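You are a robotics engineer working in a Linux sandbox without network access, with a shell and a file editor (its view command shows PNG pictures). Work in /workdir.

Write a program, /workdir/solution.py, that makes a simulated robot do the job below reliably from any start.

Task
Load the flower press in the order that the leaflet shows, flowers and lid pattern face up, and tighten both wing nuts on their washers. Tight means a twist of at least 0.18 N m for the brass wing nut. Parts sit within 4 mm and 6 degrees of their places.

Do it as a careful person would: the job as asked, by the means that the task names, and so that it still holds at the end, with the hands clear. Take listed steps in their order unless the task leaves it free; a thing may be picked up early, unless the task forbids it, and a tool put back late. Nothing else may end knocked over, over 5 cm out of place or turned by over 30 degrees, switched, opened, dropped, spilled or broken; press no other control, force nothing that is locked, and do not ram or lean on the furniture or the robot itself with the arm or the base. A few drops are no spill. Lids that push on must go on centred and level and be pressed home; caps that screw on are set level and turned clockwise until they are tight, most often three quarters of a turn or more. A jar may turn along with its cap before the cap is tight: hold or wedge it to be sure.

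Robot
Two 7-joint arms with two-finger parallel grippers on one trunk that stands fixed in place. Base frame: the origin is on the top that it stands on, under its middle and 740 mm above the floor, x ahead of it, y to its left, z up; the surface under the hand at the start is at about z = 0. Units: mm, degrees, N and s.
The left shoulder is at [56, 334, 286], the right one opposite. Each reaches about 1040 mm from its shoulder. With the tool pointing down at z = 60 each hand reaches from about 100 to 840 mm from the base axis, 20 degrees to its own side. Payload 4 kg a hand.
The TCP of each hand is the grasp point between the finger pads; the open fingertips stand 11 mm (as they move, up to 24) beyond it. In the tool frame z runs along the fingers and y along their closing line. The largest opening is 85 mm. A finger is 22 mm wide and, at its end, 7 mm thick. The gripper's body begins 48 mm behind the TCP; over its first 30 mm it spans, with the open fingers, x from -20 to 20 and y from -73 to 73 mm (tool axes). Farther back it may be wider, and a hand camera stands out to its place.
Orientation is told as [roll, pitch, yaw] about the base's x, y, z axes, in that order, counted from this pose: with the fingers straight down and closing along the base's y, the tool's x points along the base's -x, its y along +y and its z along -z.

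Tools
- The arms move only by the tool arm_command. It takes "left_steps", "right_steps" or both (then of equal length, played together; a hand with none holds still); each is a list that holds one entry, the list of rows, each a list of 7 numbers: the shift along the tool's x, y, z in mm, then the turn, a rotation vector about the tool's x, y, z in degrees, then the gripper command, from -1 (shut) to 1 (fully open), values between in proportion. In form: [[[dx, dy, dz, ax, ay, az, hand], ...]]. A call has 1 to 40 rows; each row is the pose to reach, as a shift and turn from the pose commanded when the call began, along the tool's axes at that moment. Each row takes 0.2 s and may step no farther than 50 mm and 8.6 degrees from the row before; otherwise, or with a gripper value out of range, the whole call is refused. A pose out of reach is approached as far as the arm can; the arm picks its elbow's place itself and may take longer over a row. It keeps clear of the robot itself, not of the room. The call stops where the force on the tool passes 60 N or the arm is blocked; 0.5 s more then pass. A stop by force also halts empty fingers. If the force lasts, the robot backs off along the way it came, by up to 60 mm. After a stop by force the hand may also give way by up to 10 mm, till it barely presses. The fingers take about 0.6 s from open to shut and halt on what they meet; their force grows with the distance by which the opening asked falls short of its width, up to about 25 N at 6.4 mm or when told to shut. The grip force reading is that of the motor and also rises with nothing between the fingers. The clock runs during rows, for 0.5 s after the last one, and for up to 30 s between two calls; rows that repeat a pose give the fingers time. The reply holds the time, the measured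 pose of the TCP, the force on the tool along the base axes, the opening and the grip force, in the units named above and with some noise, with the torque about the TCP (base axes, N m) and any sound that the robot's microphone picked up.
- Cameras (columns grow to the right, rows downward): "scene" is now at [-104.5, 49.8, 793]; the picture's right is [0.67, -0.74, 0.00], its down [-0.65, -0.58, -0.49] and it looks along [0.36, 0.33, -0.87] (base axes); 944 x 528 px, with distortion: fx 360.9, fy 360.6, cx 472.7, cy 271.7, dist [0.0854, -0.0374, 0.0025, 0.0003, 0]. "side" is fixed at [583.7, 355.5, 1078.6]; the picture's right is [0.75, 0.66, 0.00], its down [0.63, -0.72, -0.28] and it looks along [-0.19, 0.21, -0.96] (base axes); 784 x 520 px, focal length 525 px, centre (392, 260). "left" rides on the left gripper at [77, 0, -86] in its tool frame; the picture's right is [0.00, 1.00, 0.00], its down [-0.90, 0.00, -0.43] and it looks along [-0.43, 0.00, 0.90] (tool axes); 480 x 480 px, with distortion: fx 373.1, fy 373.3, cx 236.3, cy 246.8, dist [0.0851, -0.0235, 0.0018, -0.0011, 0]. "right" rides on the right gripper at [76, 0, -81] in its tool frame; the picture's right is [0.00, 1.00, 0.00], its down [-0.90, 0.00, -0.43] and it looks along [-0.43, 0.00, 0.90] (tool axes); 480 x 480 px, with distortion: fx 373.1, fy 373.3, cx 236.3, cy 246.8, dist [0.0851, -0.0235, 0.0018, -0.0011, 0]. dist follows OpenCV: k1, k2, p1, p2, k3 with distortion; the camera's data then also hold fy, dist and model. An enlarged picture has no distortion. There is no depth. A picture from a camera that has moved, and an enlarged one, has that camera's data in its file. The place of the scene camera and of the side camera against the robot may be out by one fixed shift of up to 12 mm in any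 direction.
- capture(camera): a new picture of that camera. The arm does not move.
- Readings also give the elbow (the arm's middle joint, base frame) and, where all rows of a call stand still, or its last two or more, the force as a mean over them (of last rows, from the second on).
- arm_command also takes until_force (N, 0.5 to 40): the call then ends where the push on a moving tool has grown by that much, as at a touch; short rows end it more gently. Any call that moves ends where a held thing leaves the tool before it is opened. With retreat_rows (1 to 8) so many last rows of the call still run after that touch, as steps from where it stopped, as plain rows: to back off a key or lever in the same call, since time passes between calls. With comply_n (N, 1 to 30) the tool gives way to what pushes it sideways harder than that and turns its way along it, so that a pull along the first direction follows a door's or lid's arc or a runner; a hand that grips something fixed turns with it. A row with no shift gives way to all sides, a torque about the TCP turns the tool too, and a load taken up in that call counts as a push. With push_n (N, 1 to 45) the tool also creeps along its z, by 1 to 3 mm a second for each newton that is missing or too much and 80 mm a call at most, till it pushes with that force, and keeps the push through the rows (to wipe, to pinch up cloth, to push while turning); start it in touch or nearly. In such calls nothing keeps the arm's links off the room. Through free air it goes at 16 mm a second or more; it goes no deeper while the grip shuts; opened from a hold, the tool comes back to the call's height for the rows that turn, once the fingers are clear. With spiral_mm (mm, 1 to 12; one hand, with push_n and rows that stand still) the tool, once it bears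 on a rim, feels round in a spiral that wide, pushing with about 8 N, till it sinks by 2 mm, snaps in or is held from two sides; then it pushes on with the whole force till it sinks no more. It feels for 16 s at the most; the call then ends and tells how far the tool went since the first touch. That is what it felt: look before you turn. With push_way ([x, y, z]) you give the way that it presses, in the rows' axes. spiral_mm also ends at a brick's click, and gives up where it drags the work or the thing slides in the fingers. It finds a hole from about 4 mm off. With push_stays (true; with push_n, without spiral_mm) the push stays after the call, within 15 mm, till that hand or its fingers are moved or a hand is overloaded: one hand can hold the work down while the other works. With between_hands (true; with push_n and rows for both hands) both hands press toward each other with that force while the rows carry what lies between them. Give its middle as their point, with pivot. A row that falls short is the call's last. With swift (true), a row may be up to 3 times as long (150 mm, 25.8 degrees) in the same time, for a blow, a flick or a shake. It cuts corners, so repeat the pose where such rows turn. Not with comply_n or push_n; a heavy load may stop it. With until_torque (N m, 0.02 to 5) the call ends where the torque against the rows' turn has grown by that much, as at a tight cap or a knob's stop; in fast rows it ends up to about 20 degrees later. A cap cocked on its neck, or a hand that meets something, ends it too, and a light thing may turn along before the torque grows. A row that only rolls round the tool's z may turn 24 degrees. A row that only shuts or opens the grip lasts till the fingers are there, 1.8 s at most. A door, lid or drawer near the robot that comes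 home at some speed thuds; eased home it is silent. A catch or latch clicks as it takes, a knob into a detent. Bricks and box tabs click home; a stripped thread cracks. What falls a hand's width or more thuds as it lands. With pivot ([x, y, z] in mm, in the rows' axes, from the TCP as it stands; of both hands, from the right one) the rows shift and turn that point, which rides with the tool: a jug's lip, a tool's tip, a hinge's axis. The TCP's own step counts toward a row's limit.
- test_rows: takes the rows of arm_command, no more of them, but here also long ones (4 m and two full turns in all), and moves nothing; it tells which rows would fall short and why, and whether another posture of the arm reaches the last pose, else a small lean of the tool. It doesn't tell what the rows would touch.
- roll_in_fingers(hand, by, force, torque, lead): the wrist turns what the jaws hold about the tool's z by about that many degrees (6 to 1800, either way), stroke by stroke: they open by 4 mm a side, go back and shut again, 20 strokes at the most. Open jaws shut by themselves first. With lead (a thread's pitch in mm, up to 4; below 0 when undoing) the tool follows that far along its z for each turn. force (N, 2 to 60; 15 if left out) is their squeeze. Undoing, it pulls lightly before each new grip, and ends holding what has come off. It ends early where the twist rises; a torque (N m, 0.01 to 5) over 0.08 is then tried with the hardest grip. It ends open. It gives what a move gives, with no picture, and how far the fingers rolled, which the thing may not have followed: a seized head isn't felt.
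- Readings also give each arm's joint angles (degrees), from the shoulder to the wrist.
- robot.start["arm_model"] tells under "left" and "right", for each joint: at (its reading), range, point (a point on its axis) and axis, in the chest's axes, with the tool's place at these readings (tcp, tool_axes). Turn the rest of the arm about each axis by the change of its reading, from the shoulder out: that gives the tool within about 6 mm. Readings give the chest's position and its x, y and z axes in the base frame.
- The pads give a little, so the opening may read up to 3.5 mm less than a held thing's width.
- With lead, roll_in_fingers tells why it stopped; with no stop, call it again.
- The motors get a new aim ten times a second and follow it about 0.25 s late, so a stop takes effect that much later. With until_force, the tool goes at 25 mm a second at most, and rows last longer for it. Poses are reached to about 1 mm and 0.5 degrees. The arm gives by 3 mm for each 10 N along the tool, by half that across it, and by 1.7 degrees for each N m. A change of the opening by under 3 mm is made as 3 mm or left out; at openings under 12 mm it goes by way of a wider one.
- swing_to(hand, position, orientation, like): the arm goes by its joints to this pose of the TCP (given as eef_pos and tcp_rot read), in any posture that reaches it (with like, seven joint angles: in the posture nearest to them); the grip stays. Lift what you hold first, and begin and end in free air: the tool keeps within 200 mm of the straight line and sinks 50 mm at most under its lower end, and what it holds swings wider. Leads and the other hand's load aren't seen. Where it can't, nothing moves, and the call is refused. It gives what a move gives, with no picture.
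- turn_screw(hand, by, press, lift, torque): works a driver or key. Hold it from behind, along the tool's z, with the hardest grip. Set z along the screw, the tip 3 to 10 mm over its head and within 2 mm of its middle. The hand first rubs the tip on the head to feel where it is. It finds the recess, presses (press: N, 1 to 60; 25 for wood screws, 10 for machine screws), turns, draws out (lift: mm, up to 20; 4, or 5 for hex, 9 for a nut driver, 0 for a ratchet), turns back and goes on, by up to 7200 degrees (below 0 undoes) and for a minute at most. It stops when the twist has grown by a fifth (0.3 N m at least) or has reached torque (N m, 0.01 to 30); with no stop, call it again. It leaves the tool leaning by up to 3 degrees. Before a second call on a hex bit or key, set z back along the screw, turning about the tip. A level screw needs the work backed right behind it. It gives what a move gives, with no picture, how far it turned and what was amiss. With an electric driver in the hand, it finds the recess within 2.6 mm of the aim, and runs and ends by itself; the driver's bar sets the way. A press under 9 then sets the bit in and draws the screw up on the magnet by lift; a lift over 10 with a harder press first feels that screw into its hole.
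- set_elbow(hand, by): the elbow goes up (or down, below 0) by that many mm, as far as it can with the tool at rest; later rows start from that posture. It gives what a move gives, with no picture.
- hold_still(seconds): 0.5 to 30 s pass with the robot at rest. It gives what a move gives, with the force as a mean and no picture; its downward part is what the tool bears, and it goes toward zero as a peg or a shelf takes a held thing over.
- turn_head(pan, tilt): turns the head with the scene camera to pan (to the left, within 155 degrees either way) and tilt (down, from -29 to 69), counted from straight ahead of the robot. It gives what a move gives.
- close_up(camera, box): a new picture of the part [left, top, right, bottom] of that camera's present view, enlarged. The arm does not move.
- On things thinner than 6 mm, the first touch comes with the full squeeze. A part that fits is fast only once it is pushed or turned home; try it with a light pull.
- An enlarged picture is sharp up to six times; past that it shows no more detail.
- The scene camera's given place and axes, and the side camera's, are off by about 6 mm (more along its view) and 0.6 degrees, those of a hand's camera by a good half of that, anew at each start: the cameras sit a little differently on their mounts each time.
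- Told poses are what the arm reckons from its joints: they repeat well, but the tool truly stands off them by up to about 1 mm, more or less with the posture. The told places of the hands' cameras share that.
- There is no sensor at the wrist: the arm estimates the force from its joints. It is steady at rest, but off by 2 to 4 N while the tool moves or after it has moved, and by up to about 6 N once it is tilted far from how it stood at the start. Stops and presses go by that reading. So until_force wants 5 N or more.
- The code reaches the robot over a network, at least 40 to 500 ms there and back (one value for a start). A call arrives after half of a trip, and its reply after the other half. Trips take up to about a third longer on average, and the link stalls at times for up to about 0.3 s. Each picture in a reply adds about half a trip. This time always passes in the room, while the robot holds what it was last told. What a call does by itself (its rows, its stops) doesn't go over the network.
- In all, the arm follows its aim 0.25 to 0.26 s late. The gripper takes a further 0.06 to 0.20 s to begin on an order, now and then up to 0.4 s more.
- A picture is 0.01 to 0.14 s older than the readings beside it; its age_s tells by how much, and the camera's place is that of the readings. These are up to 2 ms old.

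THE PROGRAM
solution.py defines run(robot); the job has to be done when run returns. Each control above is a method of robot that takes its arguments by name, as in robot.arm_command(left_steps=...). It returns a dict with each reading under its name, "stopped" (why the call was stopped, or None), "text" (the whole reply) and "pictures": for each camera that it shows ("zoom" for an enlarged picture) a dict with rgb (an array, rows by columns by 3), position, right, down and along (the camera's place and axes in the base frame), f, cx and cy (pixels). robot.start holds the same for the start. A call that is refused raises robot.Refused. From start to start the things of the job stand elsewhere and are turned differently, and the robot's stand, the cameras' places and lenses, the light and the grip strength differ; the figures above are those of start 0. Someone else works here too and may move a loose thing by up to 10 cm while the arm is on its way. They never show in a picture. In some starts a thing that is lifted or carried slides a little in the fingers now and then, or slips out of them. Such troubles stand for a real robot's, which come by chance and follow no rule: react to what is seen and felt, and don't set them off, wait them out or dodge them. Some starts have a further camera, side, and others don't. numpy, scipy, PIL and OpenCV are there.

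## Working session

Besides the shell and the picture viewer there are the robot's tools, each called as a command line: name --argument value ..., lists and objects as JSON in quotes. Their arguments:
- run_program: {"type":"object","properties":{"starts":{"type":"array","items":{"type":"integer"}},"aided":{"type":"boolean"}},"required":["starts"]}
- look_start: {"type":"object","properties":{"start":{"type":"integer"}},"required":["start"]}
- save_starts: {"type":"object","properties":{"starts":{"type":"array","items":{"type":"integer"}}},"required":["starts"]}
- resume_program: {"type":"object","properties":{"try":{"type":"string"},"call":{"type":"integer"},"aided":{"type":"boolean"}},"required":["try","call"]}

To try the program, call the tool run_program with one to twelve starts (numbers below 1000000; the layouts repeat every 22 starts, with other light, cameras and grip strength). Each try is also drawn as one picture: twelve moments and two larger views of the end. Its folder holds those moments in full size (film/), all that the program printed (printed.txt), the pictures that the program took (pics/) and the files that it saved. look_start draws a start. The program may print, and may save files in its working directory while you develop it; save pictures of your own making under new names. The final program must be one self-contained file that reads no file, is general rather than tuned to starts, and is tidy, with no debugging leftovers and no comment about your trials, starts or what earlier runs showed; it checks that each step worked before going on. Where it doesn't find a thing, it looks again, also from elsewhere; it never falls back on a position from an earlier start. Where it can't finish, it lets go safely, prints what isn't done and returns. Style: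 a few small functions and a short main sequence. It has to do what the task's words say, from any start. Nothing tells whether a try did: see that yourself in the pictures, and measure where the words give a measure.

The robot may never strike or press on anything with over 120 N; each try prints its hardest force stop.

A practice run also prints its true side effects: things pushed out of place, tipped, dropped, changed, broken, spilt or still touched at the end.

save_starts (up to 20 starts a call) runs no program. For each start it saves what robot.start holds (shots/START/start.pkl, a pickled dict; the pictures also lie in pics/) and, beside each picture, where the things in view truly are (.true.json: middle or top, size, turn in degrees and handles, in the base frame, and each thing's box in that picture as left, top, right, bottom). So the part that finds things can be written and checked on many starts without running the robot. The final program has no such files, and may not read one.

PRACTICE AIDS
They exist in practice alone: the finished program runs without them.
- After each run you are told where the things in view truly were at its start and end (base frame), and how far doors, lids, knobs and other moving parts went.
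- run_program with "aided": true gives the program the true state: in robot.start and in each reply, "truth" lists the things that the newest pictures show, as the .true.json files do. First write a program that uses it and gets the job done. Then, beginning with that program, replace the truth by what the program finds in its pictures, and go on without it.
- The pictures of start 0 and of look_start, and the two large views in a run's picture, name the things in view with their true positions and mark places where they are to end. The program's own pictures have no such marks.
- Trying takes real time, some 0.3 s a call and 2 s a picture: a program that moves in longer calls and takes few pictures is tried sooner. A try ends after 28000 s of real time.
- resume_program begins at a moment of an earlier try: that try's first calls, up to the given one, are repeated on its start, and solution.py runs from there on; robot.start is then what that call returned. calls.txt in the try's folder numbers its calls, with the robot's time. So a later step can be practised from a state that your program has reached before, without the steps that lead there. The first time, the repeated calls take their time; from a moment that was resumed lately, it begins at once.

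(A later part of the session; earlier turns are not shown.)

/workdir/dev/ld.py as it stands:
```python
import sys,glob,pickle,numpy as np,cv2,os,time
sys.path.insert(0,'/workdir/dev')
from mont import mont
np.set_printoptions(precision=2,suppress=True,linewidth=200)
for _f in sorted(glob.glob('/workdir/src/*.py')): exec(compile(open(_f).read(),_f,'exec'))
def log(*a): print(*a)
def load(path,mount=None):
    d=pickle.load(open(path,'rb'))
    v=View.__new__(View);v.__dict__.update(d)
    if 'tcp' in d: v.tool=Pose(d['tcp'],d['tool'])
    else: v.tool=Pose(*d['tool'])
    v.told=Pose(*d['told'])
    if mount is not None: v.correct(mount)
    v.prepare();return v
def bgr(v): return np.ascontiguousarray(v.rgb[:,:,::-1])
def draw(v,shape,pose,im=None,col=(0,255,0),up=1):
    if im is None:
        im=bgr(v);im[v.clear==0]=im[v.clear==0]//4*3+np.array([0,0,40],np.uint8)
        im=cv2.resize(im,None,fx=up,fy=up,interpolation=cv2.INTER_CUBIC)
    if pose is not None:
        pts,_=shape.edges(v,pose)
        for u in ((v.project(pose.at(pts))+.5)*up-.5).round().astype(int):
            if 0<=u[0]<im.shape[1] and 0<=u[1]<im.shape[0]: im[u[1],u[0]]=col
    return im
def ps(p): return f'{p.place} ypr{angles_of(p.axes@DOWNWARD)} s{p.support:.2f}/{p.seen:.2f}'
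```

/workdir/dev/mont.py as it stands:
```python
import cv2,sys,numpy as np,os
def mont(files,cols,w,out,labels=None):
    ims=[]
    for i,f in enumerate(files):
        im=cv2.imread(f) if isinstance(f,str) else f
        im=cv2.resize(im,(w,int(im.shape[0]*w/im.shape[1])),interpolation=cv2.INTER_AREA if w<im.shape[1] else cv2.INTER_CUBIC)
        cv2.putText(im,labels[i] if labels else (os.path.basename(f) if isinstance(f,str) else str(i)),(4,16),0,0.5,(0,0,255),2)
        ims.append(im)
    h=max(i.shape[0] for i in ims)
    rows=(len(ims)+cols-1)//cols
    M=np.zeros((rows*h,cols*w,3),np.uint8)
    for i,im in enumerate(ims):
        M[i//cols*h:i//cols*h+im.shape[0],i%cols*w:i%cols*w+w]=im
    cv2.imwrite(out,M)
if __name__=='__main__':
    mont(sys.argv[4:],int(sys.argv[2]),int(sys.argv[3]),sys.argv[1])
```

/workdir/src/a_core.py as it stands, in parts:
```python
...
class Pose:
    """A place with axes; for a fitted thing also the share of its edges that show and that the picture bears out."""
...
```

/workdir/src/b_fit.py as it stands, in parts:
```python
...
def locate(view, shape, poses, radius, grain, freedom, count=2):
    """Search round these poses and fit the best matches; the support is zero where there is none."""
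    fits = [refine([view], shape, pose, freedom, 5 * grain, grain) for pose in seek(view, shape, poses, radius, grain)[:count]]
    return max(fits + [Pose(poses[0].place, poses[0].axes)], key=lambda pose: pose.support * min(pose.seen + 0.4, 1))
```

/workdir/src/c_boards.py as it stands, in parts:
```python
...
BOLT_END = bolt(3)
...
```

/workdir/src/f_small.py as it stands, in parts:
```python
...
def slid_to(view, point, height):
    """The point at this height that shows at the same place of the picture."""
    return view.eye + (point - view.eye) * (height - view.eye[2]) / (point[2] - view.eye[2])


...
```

run_program --starts '[1,2,3,5,6,7,8,10]'

```text
start 1: the program ran to its end; ended at 269 s after 174 calls; force stops 0; side effects: none; picture: runs/027_start1/film.png
truly, at the start (base frame, mm): flower press base middle [450.0, 607.0, 33.0], turned -128.0 degrees; corrugated card layer middle [638.0, 655.0, 14.0], turned -177.0 degrees; blue daisy blotter middle [216.0, 499.0, 14.0], turned 178.0 degrees; corrugated card layer middle [219.0, 582.0, 14.0], turned 178.0 degrees; cream fern blotter middle [641.0, 572.0, 14.0], turned -177.0 degrees; corrugated card layer middle [645.0, 489.0, 14.0], turned -177.0 degrees; pink viola blotter middle [221.0, 665.0, 14.0], turned 178.0 degrees; corrugated card layer middle [213.0, 416.0, 14.0], turned 178.0 degrees; wooden press lid middle [649.0, 406.0, 17.0], turned -177.0 degrees; steel washer middle [456.0, 409.0, 16.0], turned -174.0 degrees; steel washer middle [406.0, 404.0, 16.0], turned -174.0 degrees; brass wing nut middle [341.0, 537.0, 6.0], turned -7.0 degrees; brass wing nut middle [408.0, 474.0, 6.0], turned 55.0 degrees; flower press leaflet middle [447.0, 243.0, 133.0],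 turned -177.0 degrees; white tray middle [580.0, -35.0, 12.0], turned 0.0 degrees; pressing block middle [290.0, -200.0, 18.0], turned 20.0 degrees
truly, at the end (base frame, mm): flower press base middle [450.0, 607.0, 33.0], turned -128.0 degrees; corrugated card layer middle [638.0, 655.0, 14.0], turned -177.0 degrees; blue daisy blotter middle [216.0, 499.0, 14.0], turned 178.0 degrees; corrugated card layer middle [219.0, 582.0, 14.0], turned 178.0 degrees; cream fern blotter middle [641.0, 572.0, 14.0], turned -177.0 degrees; corrugated card layer middle [645.0, 489.0, 14.0], turned -177.0 degrees; pink viola blotter middle [221.0, 665.0, 14.0], turned 178.0 degrees; corrugated card layer middle [213.0, 416.0, 14.0], turned 178.0 degrees; wooden press lid middle [649.0, 406.0, 17.0], turned -177.0 degrees; steel washer middle [456.0, 409.0, 16.0], turned -174.0 degrees; steel washer middle [406.0, 404.0, 16.0], turned -174.0 degrees; brass wing nut middle [341.0, 537.0, 6.0], turned -7.0 degrees; brass wing nut middle [408.0, 474.0, 6.0], turned 55.0 degrees; hardware block middle [431.0, 406.0, 8.0], turned -174.0 degrees; ribbed drying rack middle [643.0, 531.0, 6.0], turned -177.0 degrees; ribbed drying rack middle [217.0, 541.0, 6.0], turned 178.0 degrees
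Trying again: the press is not where it was.
Trying again: not all that is needed can be seen.
Trying again: the press is not where it was.
Trying again: the press is not where it was.
Trying again: the press is not where it was.
Not done: find the press; load layer 1 (card); load layer 2 (daisy); load layer 3 (card); load layer 4 (fern); load layer 5 (card); load layer 6 (viola); load layer 7 (card); load layer 8 (lid); fit the first washer; fit the second washer; set on the first wing nut; tighten the first wing nut; set on the second wing nut; tighten the second wing nut

start 2: the program ran to its end; ended at 211 s after 153 calls; force stops 0; side effects: none; picture: runs/027_start2/film.png
truly, at the start (base frame, mm): flower press base middle [419.0, 581.0, 33.0], turned -179.0 degrees; corrugated card layer middle [651.0, 648.0, 14.0], turned -177.0 degrees; blue daisy blotter middle [169.0, 498.0, 14.0], turned 179.0 degrees; corrugated card layer middle [170.0, 581.0, 14.0], turned 179.0 degrees; cream fern blotter middle [655.0, 565.0, 14.0], turned -177.0 degrees; corrugated card layer middle [660.0, 482.0, 14.0], turned -177.0 degrees; pink viola blotter middle [172.0, 664.0, 14.0], turned 179.0 degrees; corrugated card layer middle [168.0, 415.0, 14.0], turned 179.0 degrees; wooden press lid middle [664.0, 399.0, 17.0], turned -177.0 degrees; steel washer middle [452.0, 388.0, 16.0], turned 179.0 degrees; steel washer middle [402.0, 388.0, 16.0], turned 179.0 degrees; brass wing nut middle [443.0, 655.0, 6.0], turned 61.0 degrees; brass wing nut middle [377.0, 474.0, 6.0], turned -173.0 degrees; flower press leaflet middle [523.0, 221.0, 133.0], turned -176.0 degrees; white tray middle [580.0, -35.0, 12.0], turned 0.0 degrees; pink mailer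 left front ear middle [-117.0, 654.0, 2.0], turned to -0.0 degrees (shut 90.0, open 0.0)
truly, at the end (base frame, mm): flower press base middle [419.0, 581.0, 33.0], turned -179.0 degrees; corrugated card layer middle [651.0, 648.0, 14.0], turned -177.0 degrees; blue daisy blotter middle [169.0, 498.0, 14.0], turned 179.0 degrees; corrugated card layer middle [170.0, 581.0, 14.0], turned 179.0 degrees; cream fern blotter middle [655.0, 565.0, 14.0], turned -177.0 degrees; corrugated card layer middle [660.0, 482.0, 14.0], turned -177.0 degrees; pink viola blotter middle [172.0, 664.0, 14.0], turned 179.0 degrees; corrugated card layer middle [168.0, 415.0, 14.0], turned 179.0 degrees; wooden press lid middle [664.0, 399.0, 17.0], turned -177.0 degrees; steel washer middle [452.0, 388.0, 16.0], turned 179.0 degrees; steel washer middle [402.0, 388.0, 16.0], turned 179.0 degrees; brass wing nut middle [443.0, 655.0, 6.0], turned 61.0 degrees; brass wing nut middle [377.0, 474.0, 6.0], turned -173.0 degrees; hardware block middle [427.0, 388.0, 8.0], turned 179.0 degrees; flower press leaflet middle [523.0, 221.0, 133.0], turned -176.0 degrees; ribbed drying rack middle [657.0, 523.0, 6.0], turned -177.0 degrees
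truly, parts that move: pink mailer left front ear turns from 90 (shut) to 0 (open) degrees: -0 at the start, -0 to -0 on the way, -0 at the end
Trying again: not all that is needed can be seen.
Trying again: the press is not where it was.
Trying again: the press is not where it was.
Trying again: the press is not where it was.
Trying again: the press is not where it was.
Not done: find the press; load layer 1 (card); load layer 2 (daisy); load layer 3 (card); load layer 4 (fern); load layer 5 (card); load layer 6 (viola); load layer 7 (card); load layer 8 (lid); fit the first washer; fit the second washer; set on the first wing nut; tighten the first wing nut; set on the second wing nut; tighten the second wing nut

start 3: the program crashed; ended at 938 s after 675 calls; force stops 0; side effects: none; picture: runs/027_start3/film.png
truly, at the start (base frame, mm): flower press base middle [432.0, 474.0, 33.0], turned -175.0 degrees; corrugated card layer middle [641.0, 669.0, 14.0], turned -175.0 degrees; blue daisy blotter middle [173.0, 494.0, 14.0], turned -179.0 degrees; corrugated card layer middle [171.0, 577.0, 14.0], turned -179.0 degrees; cream fern blotter middle [648.0, 586.0, 14.0], turned -175.0 degrees; corrugated card layer middle [655.0, 503.0, 14.0], turned -175.0 degrees; pink viola blotter middle [170.0, 660.0, 14.0], turned -179.0 degrees; corrugated card layer middle [175.0, 411.0, 14.0], turned -179.0 degrees; wooden press lid middle [662.0, 421.0, 17.0], turned -175.0 degrees; steel washer middle [445.0, 402.0, 16.0], turned -180.0 degrees; steel washer middle [395.0, 402.0, 16.0], turned -180.0 degrees; brass wing nut middle [339.0, 628.0, 6.0], turned 121.0 degrees; brass wing nut middle [406.0, 374.0, 8.0], turned -178.0 degrees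; flower press leaflet middle [484.0, 226.0, 133.0], turned 175.0 degrees; pressing block middle [290.0, -200.0, 18.0], turned 20.0 degrees; white tray middle [580.0, -35.0, 12.0], turned 0.0 degrees
truly, at the end (base frame, mm): flower press base middle [433.0, 472.0, 33.0], turned -176.0 degrees; corrugated card layer middle [433.0, 472.0, 25.0], turned -176.0 degrees; blue daisy blotter middle [433.0, 473.0, 22.0], turned -176.0 degrees; corrugated card layer middle [433.0, 472.0, 33.0], turned -176.0 degrees; cream fern blotter middle [433.0, 472.0, 29.0], turned -176.0 degrees; corrugated card layer middle [432.0, 473.0, 18.0], turned -176.0 degrees; pink viola blotter middle [433.0, 472.0, 37.0], turned -176.0 degrees; corrugated card layer middle [432.0, 472.0, 41.0], turned -176.0 degrees; wooden press lid middle [432.0, 472.0, 48.0], turned -176.0 degrees; steel washer middle [506.0, 477.0, 54.0], turned -178.0 degrees; steel washer middle [360.0, 467.0, 54.0], turned -179.0 degrees; brass wing nut middle [402.0, 434.0, 9.0], turned -177.0 degrees; brass wing nut middle [360.0, 467.0, 64.0], turned -165.0 degrees; hardware block middle [423.0, 401.0, 8.0], turned 180.0 degrees; ribbed drying rack middle [172.0, 535.0, 6.0], turned -179.0 degrees; flower press leaflet middle [484.0, 226.0, 133.0], turned 175.0 degrees
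truly, parts that move: pink mailer left inner wall turns from 90 (shut) to 0 (open) degrees: 0 at the start, 0 to 0 on the way, 0 at the end; pink mailer left wall top turns from 90 (shut) to 0 (open) degrees: 0 at the start, 0 to 0 on the way, 0 at the end
Trying again: the nut is not where it was.
Trying again: the fingers closed on nothing.
Trying again: the fingers met something beside the part.
Trying again: the fingers closed on nothing.
Traceback (most recent call last):
  File "solution.py", line 1262, in run
    while steps and achieve(bench, *steps[0][1:], tries=10):
                    ~~~~~~~^^^^^^^^^^^^^^^^^^^^^^^^^^^^^^^^
  File "solution.py", line 1238, in achieve
    act(bench, item)
    ~~~^^^^^^^^^^^^^
  File "solution.py", line 1219, in tighten_nut
    nut = swing_back(hand, nut)
  File "solution.py", line 1157, in swing_back
    hand.play([on_wings(nut, turned) for turned in (*np.linspace(180, 0, 9), 0)])
    ~~~~~~~~~^^^^^^^^^^^^^^^^^^^^^^^^^^^^^^^^^^^^^^^^^^^^^^^^^^^^^^^^^^^^^^^^^^^^
  File "solution.py", line 199, in play
    self.note(self.robot.arm_command(**{f'{self.side}_steps': [rows]}, **options))
              ~~~~~~~~~~~~~~~~~~~~~~^^^^^^^^^^^^^^^^^^^^^^^^^^^^^^^^^^^^^^^^^^^^^
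Refused: row 1 steps farther than a row can; nothing moved

start 5: the program crashed; ended at 659 s after 548 calls; force stops 0; side effects: none; picture: runs/027_start5/film.png
truly, at the start (base frame, mm): flower press base middle [420.0, 508.0, 33.0], turned -180.0 degrees; corrugated card layer middle [617.0, 671.0, 14.0], turned -176.0 degrees; blue daisy blotter middle [201.0, 498.0, 14.0], turned -178.0 degrees; corrugated card layer middle [198.0, 581.0, 14.0], turned -178.0 degrees; cream fern blotter middle [624.0, 589.0, 14.0], turned -176.0 degrees; corrugated card layer middle [630.0, 506.0, 14.0], turned -176.0 degrees; pink viola blotter middle [195.0, 664.0, 14.0], turned -178.0 degrees; corrugated card layer middle [204.0, 415.0, 14.0], turned -178.0 degrees; wooden press lid middle [636.0, 423.0, 17.0], turned -176.0 degrees; steel washer middle [431.0, 384.0, 16.0], turned 179.0 degrees; steel washer middle [381.0, 385.0, 16.0], turned 179.0 degrees; brass wing nut middle [473.0, 619.0, 6.0], turned 143.0 degrees; brass wing nut middle [355.0, 448.0, 6.0], turned 60.0 degrees; flower press leaflet middle [466.0, 204.0, 133.0], turned -170.0 degrees; white tray middle [580.0, -35.0, 12.0], turned 0.0 degrees; ribbed drying rack middle [200.0, 539.0, 6.0], turned -178.0 degrees
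truly, at the end (base frame, mm): flower press base middle [419.0, 508.0, 33.0], turned 180.0 degrees; corrugated card layer middle [419.0, 507.0, 25.0], turned 180.0 degrees; blue daisy blotter middle [419.0, 507.0, 22.0], turned 180.0 degrees; corrugated card layer middle [419.0, 507.0, 33.0], turned 179.0 degrees; cream fern blotter middle [418.0, 507.0, 29.0], turned 179.0 degrees; corrugated card layer middle [419.0, 508.0, 18.0], turned 179.0 degrees; pink viola blotter middle [419.0, 508.0, 37.0], turned 179.0 degrees; corrugated card layer middle [419.0, 506.0, 41.0], turned 180.0 degrees; wooden press lid middle [418.0, 507.0, 48.0], turned 180.0 degrees; steel washer middle [346.0, 508.0, 54.0], turned -169.0 degrees; steel washer middle [492.0, 507.0, 54.0], turned -164.0 degrees; brass wing nut middle [473.0, 619.0, 6.0], turned 143.0 degrees; brass wing nut middle [346.0, 508.0, 64.0], turned 10.0 degrees; hardware block middle [406.0, 385.0, 8.0], turned 179.0 degrees; ribbed drying rack middle [200.0, 539.0, 6.0], turned -178.0 degrees; flower press leaflet middle [466.0, 204.0, 133.0], turned -170.0 degrees
truly, parts that move: pink mailer left inner wall turns from 90 (shut) to 0 (open) degrees: 0 at the start, 0 to 0 on the way, 0 at the end
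Trying again: the arm met something on its way.
Traceback (most recent call last):
  File "solution.py", line 1262, in run
    while steps and achieve(bench, *steps[0][1:], tries=10):
                    ~~~~~~~^^^^^^^^^^^^^^^^^^^^^^^^^^^^^^^^
  File "solution.py", line 1238, in achieve
    act(bench, item)
    ~~~^^^^^^^^^^^^^
  File "solution.py", line 1219, in tighten_nut
    nut = swing_back(hand, nut)
  File "solution.py", line 1157, in swing_back
    hand.play([on_wings(nut, turned) for turned in (*np.linspace(180, 0, 9), 0)])
    ~~~~~~~~~^^^^^^^^^^^^^^^^^^^^^^^^^^^^^^^^^^^^^^^^^^^^^^^^^^^^^^^^^^^^^^^^^^^^
  File "solution.py", line 199, in play
    self.note(self.robot.arm_command(**{f'{self.side}_steps': [rows]}, **options))
              ~~~~~~~~~~~~~~~~~~~~~~^^^^^^^^^^^^^^^^^^^^^^^^^^^^^^^^^^^^^^^^^^^^^
Refused: row 1 steps farther than a row can; nothing moved

start 6: the program crashed; ended at 728 s after 527 calls; force stops 0; side effects: none; picture: runs/027_start6/film.png
truly, at the start (base frame, mm): flower press base middle [407.0, 576.0, 33.0], turned 26.0 degrees; corrugated card layer middle [655.0, 653.0, 14.0], turned 178.0 degrees; blue daisy blotter middle [197.0, 476.0, 14.0], turned -176.0 degrees; corrugated card layer middle [191.0, 559.0, 14.0], turned -176.0 degrees; cream fern blotter middle [652.0, 571.0, 14.0], turned 178.0 degrees; corrugated card layer middle [649.0, 488.0, 14.0], turned 178.0 degrees; pink viola blotter middle [185.0, 642.0, 14.0], turned -176.0 degrees; corrugated card layer middle [203.0, 393.0, 14.0], turned -176.0 degrees; wooden press lid middle [646.0, 405.0, 17.0], turned 178.0 degrees; steel washer middle [442.0, 373.0, 16.0], turned -178.0 degrees; steel washer middle [392.0, 372.0, 16.0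], turned -178.0 degrees; brass wing nut middle [346.0, 681.0, 6.0], turned 143.0 degrees; brass wing nut middle [408.0, 471.0, 6.0], turned -153.0 degrees; flower press leaflet middle [355.0, 213.0, 133.0], turned -177.0 degrees; white tray middle [580.0, -35.0, 12.0], turned 0.0 degrees; pressing block middle [290.0, -200.0, 18.0], turned 20.0 degrees
truly, at the end (base frame, mm): flower press base middle [406.0, 575.0, 33.0], turned 25.0 degrees; corrugated card layer middle [406.0, 574.0, 25.0], turned 24.0 degrees; blue daisy blotter middle [407.0, 575.0, 22.0], turned -156.0 degrees; corrugated card layer middle [406.0, 574.0, 33.0], turned -155.0 degrees; cream fern blotter middle [406.0, 574.0, 29.0], turned -156.0 degrees; corrugated card layer middle [407.0, 574.0, 18.0], turned -155.0 degrees; pink viola blotter middle [406.0, 575.0, 37.0], turned -155.0 degrees; corrugated card layer middle [406.0, 574.0, 41.0], turned -156.0 degrees; wooden press lid middle [407.0, 574.0, 48.0], turned -156.0 degrees; steel washer middle [472.0, 604.0, 54.0], turned -156.0 degrees; steel washer middle [340.0, 545.0, 54.0], turned -156.0 degrees; brass wing nut middle [346.0, 681.0, 6.0], turned 143.0 degrees; brass wing nut middle [340.0, 544.0, 64.0], turned 35.0 degrees; ribbed drying rack middle [194.0, 518.0, 6.0], turned -176.0 degrees; hardware block middle [417.0, 372.0, 8.0], turned -178.0 degrees; flower press leaflet middle [355.0, 213.0, 133.0], turned -177.0 degrees
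truly, parts that move: pink mailer left inner wall turns from 90 (shut) to 0 (open) degrees: 0 at the start, 0 to 0 on the way, 0 at the end; pink mailer left wall top turns from 90 (shut) to 0 (open) degrees: 0 at the start, 0 to 0 on the way, 0 at the end
Traceback (most recent call last):
  File "solution.py", line 1262, in run
    while steps and achieve(bench, *steps[0][1:], tries=10):
                    ~~~~~~~^^^^^^^^^^^^^^^^^^^^^^^^^^^^^^^^
  File "solution.py", line 1238, in achieve
    act(bench, item)
    ~~~^^^^^^^^^^^^^
  File "solution.py", line 1219, in tighten_nut
    nut = swing_back(hand, nut)
  File "solution.py", line 1157, in swing_back
    hand.play([on_wings(nut, turned) for turned in (*np.linspace(180, 0, 9), 0)])
    ~~~~~~~~~^^^^^^^^^^^^^^^^^^^^^^^^^^^^^^^^^^^^^^^^^^^^^^^^^^^^^^^^^^^^^^^^^^^^
  File "solution.py", line 199, in play
    self.note(self.robot.arm_command(**{f'{self.side}_steps': [rows]}, **options))
              ~~~~~~~~~~~~~~~~~~~~~~^^^^^^^^^^^^^^^^^^^^^^^^^^^^^^^^^^^^^^^^^^^^^
Refused: row 1 steps farther than a row can; nothing moved

start 7: the program crashed; ended at 655 s after 502 calls; force stops 0; side effects: none; picture: runs/027_start7/film.png
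truly, at the start (base frame, mm): flower press base middle [421.0, 593.0, 33.0], turned 125.0 degrees; corrugated card layer middle [643.0, 671.0, 14.0], turned 180.0 degrees; blue daisy blotter middle [164.0, 508.0, 14.0], turned 173.0 degrees; corrugated card layer middle [173.0, 591.0, 14.0], turned 173.0 degrees; cream fern blotter middle [642.0, 588.0, 14.0], turned 180.0 degrees; corrugated card layer middle [641.0, 505.0, 14.0], turned 180.0 degrees; pink viola blotter middle [183.0, 673.0, 14.0], turned 173.0 degrees; corrugated card layer middle [154.0, 426.0, 14.0], turned 173.0 degrees; wooden press lid middle [641.0, 422.0, 17.0], turned 180.0 degrees; steel washer middle [445.0, 402.0, 16.0], turned -180.0 degrees; steel washer middle [395.0, 402.0, 16.0], turned -180.0 degrees; brass wing nut middle [402.0, 453.0, 6.0], turned 165.0 degrees; brass wing nut middle [427.0, 713.0, 6.0], turned -13.0 degrees; flower press leaflet middle [404.0, 219.0, 133.0], turned 168.0 degrees; white tray middle [580.0, -35.0, 12.0], turned 0.0 degrees; ribbed drying rack middle [168.0, 549.0, 6.0], turned 173.0 degrees
truly, at the end (base frame, mm): flower press base middle [422.0, 593.0, 33.0], turned 125.0 degrees; corrugated card layer middle [421.0, 593.0, 25.0], turned 125.0 degrees; blue daisy blotter middle [422.0, 593.0, 22.0], turned -55.0 degrees; corrugated card layer middle [421.0, 593.0, 33.0], turned 125.0 degrees; cream fern blotter middle [421.0, 593.0, 29.0], turned -55.0 degrees; corrugated card layer middle [422.0, 593.0, 18.0], turned -55.0 degrees; pink viola blotter middle [421.0, 593.0, 37.0], turned 125.0 degrees; corrugated card layer middle [421.0, 592.0, 41.0], turned 125.0 degrees; wooden press lid middle [421.0, 593.0, 48.0], turned 125.0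 degrees; steel washer middle [463.0, 533.0, 54.0], turned 125.0 degrees; steel washer middle [380.0, 652.0, 54.0], turned 124.0 degrees; brass wing nut middle [463.0, 533.0, 64.0], turned -45.0 degrees; brass wing nut middle [427.0, 713.0, 6.0], turned -13.0 degrees; hardware block middle [420.0, 402.0, 8.0], turned -180.0 degrees; ribbed drying rack middle [642.0, 547.0, 6.0], turned 180.0 degrees; flower press leaflet middle [404.0, 219.0, 133.0], turned 168.0 degrees
truly, parts that move: pink mailer left inner wall turns from 90 (shut) to 0 (open) degrees: 0 at the start, 0 to 0 on the way, 0 at the end
Traceback (most recent call last):
  File "solution.py", line 1262, in run
    while steps and achieve(bench, *steps[0][1:], tries=10):
                    ~~~~~~~^^^^^^^^^^^^^^^^^^^^^^^^^^^^^^^^
  File "solution.py", line 1238, in achieve
    act(bench, item)
    ~~~^^^^^^^^^^^^^
  File "solution.py", line 1219, in tighten_nut
    nut = swing_back(hand, nut)
  File "solution.py", line 1157, in swing_back
    hand.play([on_wings(nut, turned) for turned in (*np.linspace(180, 0, 9), 0)])
    ~~~~~~~~~^^^^^^^^^^^^^^^^^^^^^^^^^^^^^^^^^^^^^^^^^^^^^^^^^^^^^^^^^^^^^^^^^^^^
  File "solution.py", line 199, in play
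    self.note(self.robot.arm_command(**{f'{self.side}_steps': [rows]}, **options))
              ~~~~~~~~~~~~~~~~~~~~~~^^^^^^^^^^^^^^^^^^^^^^^^^^^^^^^^^^^^^^^^^^^^^
Refused: row 1 steps farther than a row can; nothing moved

start 8: the program crashed; ended at 689 s after 571 calls; force stops 0; side effects: none; picture: runs/027_start8/film.png
truly, at the start (base frame, mm): flower press base middle [406.0, 486.0, 33.0], turned 174.0 degrees; corrugated card layer middle [625.0, 668.0, 14.0], turned -178.0 degrees; blue daisy blotter middle [208.0, 504.0, 14.0], turned 173.0 degrees; corrugated card layer middle [218.0, 587.0, 14.0], turned 173.0 degrees; cream fern blotter middle [629.0, 585.0, 14.0], turned -178.0 degrees; corrugated card layer middle [632.0, 503.0, 14.0], turned -178.0 degrees; pink viola blotter middle [228.0, 669.0, 14.0], turned 173.0 degrees; corrugated card layer middle [198.0, 422.0, 14.0], turned 173.0 degrees; wooden press lid middle [636.0, 420.0, 17.0], turned -178.0 degrees; steel washer middle [449.0, 402.0, 16.0], turned 176.0 degrees; steel washer middle [399.0, 406.0, 16.0], turned 176.0 degrees; brass wing nut middle [395.0, 611.0, 6.0], turned 37.0 degrees; brass wing nut middle [452.0, 606.0, 6.0], turned 98.0 degrees; flower press leaflet middle [509.0, 238.0, 133.0], turned 176.0 degrees; white tray middle [580.0, -35.0, 12.0], turned 0.0 degrees; pressing block middle [290.0, -200.0, 18.0], turned 20.0 degrees
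truly, at the end (base frame, mm): flower press base middle [407.0, 488.0, 33.0], turned 173.0 degrees; corrugated card layer middle [406.0, 489.0, 41.0], turned -7.0 degrees; blue daisy blotter middle [407.0, 488.0, 22.0], turned 173.0 degrees; corrugated card layer middle [407.0, 489.0, 25.0], turned 173.0 degrees; cream fern blotter middle [407.0, 489.0, 29.0], turned -7.0 degrees; corrugated card layer middle [406.0, 488.0, 18.0], turned -7.0 degrees; pink viola blotter middle [407.0, 489.0, 37.0], turned 173.0 degrees; corrugated card layer middle [407.0, 489.0, 33.0], turned 173.0 degrees; wooden press lid middle [407.0, 489.0, 48.0], turned 173.0 degrees; steel washer middle [334.0, 497.0, 54.0], turned 172.0 degrees; steel washer middle [479.0, 480.0, 54.0], turned 174.0 degrees; brass wing nut middle [395.0, 611.0, 6.0], turned 37.0 degrees; brass wing nut middle [479.0, 479.0, 64.0], turned 85.0 degrees; hardware block middle [424.0, 404.0, 8.0], turned 176.0 degrees; ribbed drying rack middle [631.0, 544.0, 6.0], turned -178.0 degrees; flower press leaflet middle [509.0, 238.0, 133.0], turned 176.0 degrees
truly, parts that move: pink mailer left inner wall turns from 90 (shut) to 0 (open) degrees: 0 at the start, 0 to 0 on the way, 0 at the end; pink mailer left wall top turns from 90 (shut) to 0 (open) degrees: 0 at the start, 0 to 0 on the way, 0 at the end
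Trying again: the press turns along before the nut is tight.
Trying again: the press turns along before the nut is tight.
Traceback (most recent call last):
  File "solution.py", line 1262, in run
    while steps and achieve(bench, *steps[0][1:], tries=10):
                    ~~~~~~~^^^^^^^^^^^^^^^^^^^^^^^^^^^^^^^^
  File "solution.py", line 1238, in achieve
    act(bench, item)
    ~~~^^^^^^^^^^^^^
  File "solution.py", line 1219, in tighten_nut
    nut = swing_back(hand, nut)
  File "solution.py", line 1157, in swing_back
    hand.play([on_wings(nut, turned) for turned in (*np.linspace(180, 0, 9), 0)])
    ~~~~~~~~~^^^^^^^^^^^^^^^^^^^^^^^^^^^^^^^^^^^^^^^^^^^^^^^^^^^^^^^^^^^^^^^^^^^^
  File "solution.py", line 199, in play
    self.note(self.robot.arm_command(**{f'{self.side}_steps': [rows]}, **options))
              ~~~~~~~~~~~~~~~~~~~~~~^^^^^^^^^^^^^^^^^^^^^^^^^^^^^^^^^^^^^^^^^^^^^
Refused: row 1 steps farther than a row can; nothing moved

start 10: the program crashed; ended at 1282 s after 779 calls; force stops 0; side effects: none; picture: runs/027_start10/film.png
truly, at the start (base frame, mm): flower press base middle [415.0, 494.0, 33.0], turned 169.0 degrees; corrugated card layer middle [631.0, 671.0, 14.0], turned -176.0 degrees; blue daisy blotter middle [187.0, 509.0, 14.0], turned -174.0 degrees; corrugated card layer middle [178.0, 591.0, 14.0], turned -174.0 degrees; cream fern blotter middle [637.0, 588.0, 14.0], turned -176.0 degrees; corrugated card layer middle [643.0, 505.0, 14.0], turned -176.0 degrees; pink viola blotter middle [169.0, 674.0, 14.0], turned -174.0 degrees; corrugated card layer middle [196.0, 426.0, 14.0], turned -174.0 degrees; wooden press lid middle [649.0, 422.0, 17.0], turned -176.0 degrees; steel washer middle [430.0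, 399.0, 16.0], turned -176.0 degrees; steel washer middle [380.0, 395.0, 16.0], turned -176.0 degrees; brass wing nut middle [423.0, 641.0, 6.0], turned 143.0 degrees; brass wing nut middle [399.0, 569.0, 6.0], turned 12.0 degrees; flower press leaflet middle [424.0, 227.0, 133.0], turned -175.0 degrees; hardware block middle [405.0, 397.0, 8.0], turned -176.0 degrees; ribbed drying rack middle [640.0, 547.0, 6.0], turned -176.0 degrees
truly, at the end (base frame, mm): flower press base middle [416.0, 500.0, 33.0], turned 165.0 degrees; corrugated card layer middle [415.0, 499.0, 25.0], turned 165.0 degrees; blue daisy blotter middle [415.0, 499.0, 22.0], turned 164.0 degrees; corrugated card layer middle [416.0, 500.0, 33.0], turned 165.0 degrees; cream fern blotter middle [415.0, 499.0, 29.0], turned -15.0 degrees; corrugated card layer middle [417.0, 500.0, 18.0], turned -15.0 degrees; pink viola blotter middle [416.0, 499.0, 37.0], turned 165.0 degrees; corrugated card layer middle [415.0, 499.0, 41.0], turned 165.0 degrees; wooden press lid middle [416.0, 500.0, 48.0], turned 165.0 degrees; steel washer middle [486.0, 481.0, 54.0], turned 163.0 degrees; steel washer middle [345.0, 518.0, 54.0], turned 165.0 degrees; brass wing nut middle [346.0, 519.0, 64.0], turned -5.0 degrees; brass wing nut middle [487.0, 481.0, 64.0], turned -82.0 degrees; hardware block middle [405.0, 397.0, 8.0], turned -176.0 degrees; ribbed drying rack middle [183.0, 550.0, 6.0], turned -174.0 degrees; flower press leaflet middle [433.0, 182.0, 133.0], turned -177.0 degrees
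truly, parts that move: pink mailer left inner wall turns from 90 (shut) to 0 (open) degrees: 0 at the start, 0 to 0 on the way, 0 at the end
Trying again: the press is not where it was.
Trying again: the press is not where it was.
A wing nut is tight at 0.41 N m.
Trying again: the nut is not where it was.
Traceback (most recent call last):
  File "solution.py", line 1262, in run
    while steps and achieve(bench, *steps[0][1:], tries=10):
                    ~~~~~~~^^^^^^^^^^^^^^^^^^^^^^^^^^^^^^^^
  File "solution.py", line 1238, in achieve
    act(bench, item)
    ~~~^^^^^^^^^^^^^
  File "solution.py", line 1219, in tighten_nut
    nut = swing_back(hand, nut)
  File "solution.py", line 1157, in swing_back
    hand.play([on_wings(nut, turned) for turned in (*np.linspace(180, 0, 9), 0)])
    ~~~~~~~~~^^^^^^^^^^^^^^^^^^^^^^^^^^^^^^^^^^^^^^^^^^^^^^^^^^^^^^^^^^^^^^^^^^^^
  File "solution.py", line 199, in play
    self.note(self.robot.arm_command(**{f'{self.side}_steps': [rows]}, **options))
              ~~~~~~~~~~~~~~~~~~~~~~^^^^^^^^^^^^^^^^^^^^^^^^^^^^^^^^^^^^^^^^^^^^^
Refused: row 1 steps farther than a row can; nothing moved
```

```bash
cd /workdir; head -24 runs/027_start1/log.txt | cut -c1-150; echo; head -24 runs/027_start2/log.txt | cut -c1-150; ls runs/027_start{1,2}/*.pkl | wc -l
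```

```text
  board card [634.74 658.44  28.92] ypr[2.7  0.24 0.45] s0.93/1.00 0.29 True
  board fern [638.11 575.91  27.72] ypr[2.57 0.1  0.15] s1.00/1.00 0.32 True
  board card [643.01 493.12  26.72] ypr[ 2.59 -0.01 -0.04] s0.99/1.00 0.32 True
  board card [448.65 610.94  25.71] ypr[51.85 -0.05  0.02] s1.00/1.00 0.64 False
  board lid [646.47 410.42  32.  ] ypr[2.56 0.01 0.29] s1.00/1.00 0.33 True
top [450.01 611.12  25.04] ypr[51.83  0.    0.  ] s0.98/1.00
bolts [451.04 612.43   6.01] ypr[50.93  0.    0.  ] s0.00/0.00 [np.float64(0.64), np.float64(0.61)] 151.44
  board viola [222.91 667.62  25.58] ypr[-1.77 -0.31  1.72] s1.00/1.00 0.3 True
  board card [215.2  418.94  26.29] ypr[178.24   0.34  -0.16] s0.94/1.00 0.3 True
  board daisy [217.79 501.85  24.86] ypr[-1.77 -0.35 -0.84] s1.00/1.00 0.24 True
  board card [220.52 584.87  26.5 ] ypr[-1.8   0.36 -0.56] s0.97/1.00 0.42 True
  board card [451.33 609.95  28.18] ypr[51.74  0.23 -0.23] s0.97/0.83 0.94 False
top [449.95 611.25  25.01] ypr[51.82  0.    0.  ] s0.99/1.00
bolts [449.97 611.29   2.18] ypr[51.81  0.    0.  ] s0.00/0.00 [np.float64(0.62), np.float64(0.62)] 147.93
top [446.93 607.15  25.27] ypr[51.84  0.    0.  ] s0.99/1.00
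bolts [446.95 607.01   2.83] ypr[51.8  0.   0. ] s0.00/0.00 [np.float64(0.41), np.float64(0.62)] 149.03
top [444.86 605.62  24.25] ypr[51.92  0.    0.  ] s0.99/1.00
bolts [447.34 608.72  -4.82] ypr[51.97  0.    0.  ] s0.00/0.00 [np.float64(0.66), np.float64(0.64)] 142.42
top [447.06 606.04  25.39] ypr[51.73  0.    0.  ] s0.99/1.00
bolts [447.19 606.12   9.95] ypr[51.76  0.    0.  ] s0.00/0.00 [np.float64(0.66), np.float64(0.6)] 153.15
top [453.25 607.57  25.3 ] ypr[51.85  0.    0.  ] s0.99/1.00
bolts [450.56 602.65  -6.28] ypr[51.25  0.    0.  ] s0.00/0.00 [np.float64(0.57), np.float64(0.5)] 139.71
top [451.72 605.12  25.45] ypr[51.79  0.    0.  ] s1.00/1.00
bolts [451.73 605.15  10.31] ypr[51.79  0.    0.  ] s0.00/0.00 [np.float64(0.65), np.float64(0.7)] 152.8

  board card [649.49 642.9   24.84] ypr[2.84 0.13 0.03] s0.95/1.00 0.31 True
  board fern [651.21 560.13  28.54] ypr[ 2.78  0.56 -0.16] s1.00/1.00 0.44 True
  board card [657.16 477.36  26.23] ypr[ 2.7   0.21 -0.38] s0.96/1.00 0.32 True
  board lid [661.09 395.15  32.87] ypr[ 2.8  -0.16 -0.  ] s0.99/0.99 0.44 True
  board card [417.12 577.28  25.64] ypr[ 0.61  0.43 -0.19] s1.00/0.81 0.33 False
  board viola [171.53 660.07  22.69] ypr[-1.01 -0.43  1.91] s0.99/1.00 0.25 True
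  board card [167.63 411.4   25.36] ypr[-1.17  0.5   0.29] s0.92/1.00 0.29 True
  board daisy [169.02 494.3   23.45] ypr[-1.03  0.23 -0.58] s1.00/1.00 0.23 True
  board card [417.6  576.96  25.16] ypr[ 0.77 -0.12 -0.58] s0.99/1.00 0.95 False
  board card [170.4  577.34  24.57] ypr[-0.93  0.28  0.3 ] s0.96/1.00 0.33 True
top [416.59 583.07  23.37] ypr[0.62 0.   0.  ] s0.97/1.00
bolts [418.76 582.96   3.88] ypr[-0.15  0.    0.  ] s0.00/0.00 [np.float64(0.64), np.float64(0.58)] 149.49
  board daisy [424.76 392.35 -26.15] ypr[-0.7   0.46 -1.1 ] s0.88/1.00 0.51 False
  board card [414.53 581.18  24.78] ypr[ 0.9  -0.24 -0.23] s0.99/1.00 0.94 False
  board card [647.29 646.78  22.96] ypr[2.98 0.33 0.02] s0.96/0.97 0.25 True
top [416.56 583.05  23.6 ] ypr[0.65 0.   0.  ] s0.98/1.00
bolts [416.94 582.99   8.22] ypr[0.66 0.   0.  ] s0.00/0.00 [np.float64(0.63), np.float64(0.6)] 153.53
  board card [163.32 416.15  25.96] ypr[-0.91  0.39 -0.94] s0.95/1.00 0.29 True
  board daisy [164.85 498.17  23.52] ypr[-0.88  0.05 -1.13] s1.00/1.00 0.29 True
  board viola [167.89 664.4   24.27] ypr[-1.2   0.94 -0.93] s0.99/1.00 0.33 True
  board card [166.28 580.85  24.42] ypr[-0.86  0.   -0.09] s0.99/1.00 0.32 True
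  board card [647.44 648.28  24.97] ypr[ 2.79 -0.04  1.11] s0.96/1.00 0.27 True
  board fern [651.82 565.03  25.53] ypr[ 2.82 -0.47  2.66] s1.00/1.00 0.29 True
  board card [655.9  482.56  26.28] ypr[ 2.93 -1.17  0.22] s0.99/1.00 0.48 True
98
```

```bash
cd /workdir; for s in 3 5 6 7 8 10; do echo "== $s"; grep -n 'TROUBLE\|^mount' runs/027_start$s/log.txt | cut -c1-170; done
```

```text
== 3
20:mount [  1.08  -3.21  -3.66  -0.09   0.05   0.08 432.49 474.25   5.2 ] misfit 0.2982686232441582 1.2204334230976976 6
203:TROUBLE the nut is not where it was 462.6 None
218:TROUBLE the fingers closed on nothing 516.8 stopped in row 2 (left hand): the held thing left the tool; the commanded pose is now the measured one
241:TROUBLE the fingers met something beside the part 611.6 stopped in row 5 (left hand): the force on the tool changed by as much as was asked; the commanded pose now li
256:TROUBLE the fingers closed on nothing 665.1 None
== 5
21:mount [ -1.56   0.83  -2.85   0.37  -0.18  -0.01 419.78 507.79  -0.1 ] misfit 0.5034010611132674 1.4249076154602562 6
118:TROUBLE the arm met something on its way 230.4 stopped in row 10 (left hand): the held thing left the tool; the commanded pose is now the measured one
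== 6
24:mount [  2.08   0.44  -1.77  -0.36   0.01   0.08 406.67 575.94  25.59] misfit 0.3481463116380953 0.8965055916542042 6
== 7
18:mount [ -0.9   -0.09  -4.11  -0.18   0.01  -0.01 421.82 593.11 125.39] misfit 0.3643923832420575 1.3690679531812258 5
== 8
25:mount [  1.08  -0.8    2.4    0.18   0.23  -0.42 405.35 485.61 174.52] misfit 0.9319947145690856 3.2526252510469362 6
264:TROUBLE the press turns along before the nut is tight 613.6 None
280:TROUBLE the press turns along before the nut is tight 643.5 None
== 10
36:TROUBLE the press is not where it was 98.4 None
49:TROUBLE the press is not where it was 139.5 None
67:mount [  1.47   5.42   1.63  -0.4    0.32  -0.16 415.47 493.82 169.42] misfit 0.28747094321889866 1.8053379378492789 5
313:TROUBLE the nut is not where it was 979.9 None
```

```bash
cd /workdir; cat > dev/t30.py <<'E'
exec(open('dev/ld.py').read())
ims=[]
for s in (1,2,10):
    fs=sorted(glob.glob(f'runs/027_start{s}/v*tipbad.pkl'))
    for f in fs[:6]:
        v=load(f); g=Pose(*v.guess)
        t=locate(v,BOLT_END,[g],6,0.15,(0.5,0.5,0,0,0,0))
        t2=locate(v,BOLT_END,[Pose(slid_to(v,g.place,g.place[2]))],11,0.15,(0.5,0.5,0,0,0,0))
        print(s,round(t.support,2),t.place-g.place,round(t2.support,2),t2.place-g.place)
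        ims.append(draw(v,BOLT_END,t))
mont(ims,6,220,'view/a.png')
E
python dev/t30.py
```

```text
1 0.64 [-0.13 -1.14  0.  ] 0.61 [-0.15 -1.12  0.  ]
1 0.61 [5.08 1.66 0.  ] 0.63 [5.09 1.64 0.  ]
1 0.62 [-0.13 -1.08  0.  ] 0.61 [-0.11 -1.07  0.  ]
1 0.62 [1.09 0.42 0.  ] 0.57 [4.99 1.71 0.  ]
1 0.41 [-0.03 -0.13  0.  ] 0.41 [ 0.22  0.02 -0.  ]
1 0.62 [1.94 2.19 0.  ] 0.62 [ 4.7   5.46 -0.  ]
2 0.64 [ 0.47 -0.09  0.  ] 0.63 [ 0.47 -0.09 -0.  ]
2 0.58 [ 3.97 -2.07  0.  ] 0.58 [ 3.99 -2.03 -0.  ]
2 0.63 [-3.21 -2.39  0.  ] 0.64 [-3.22 -2.39 -0.  ]
2 0.6 [ 4.31 -2.28  0.  ] 0.64 [ 4.32 -2.27  0.  ]
2 0.66 [ 0.17 -0.25  0.  ] 0.6 [-3.29 -2.44  0.  ]
2 0.62 [ 4.17 -2.45  0.  ] 0.62 [ 4.18 -2.43  0.  ]
10 0.0 [0. 0. 0.] 0.0 [0. 0. 0.]
10 0.63 [1.27 0.81 0.  ] 0.58 [1.25 0.81 0.  ]
10 0.0 [0. 0. 0.] 0.87 [-10.08   1.91   0.  ]
10 0.57 [3.64 1.4  0.  ] 0.88 [-11.16   2.07   0.  ]
10 0.0 [0. 0. 0.] 0.0 [0. 0. 0.]
10 0.36 [4.15 1.51 0.  ] 0.5 [-8.54  3.86  0.  ]
```

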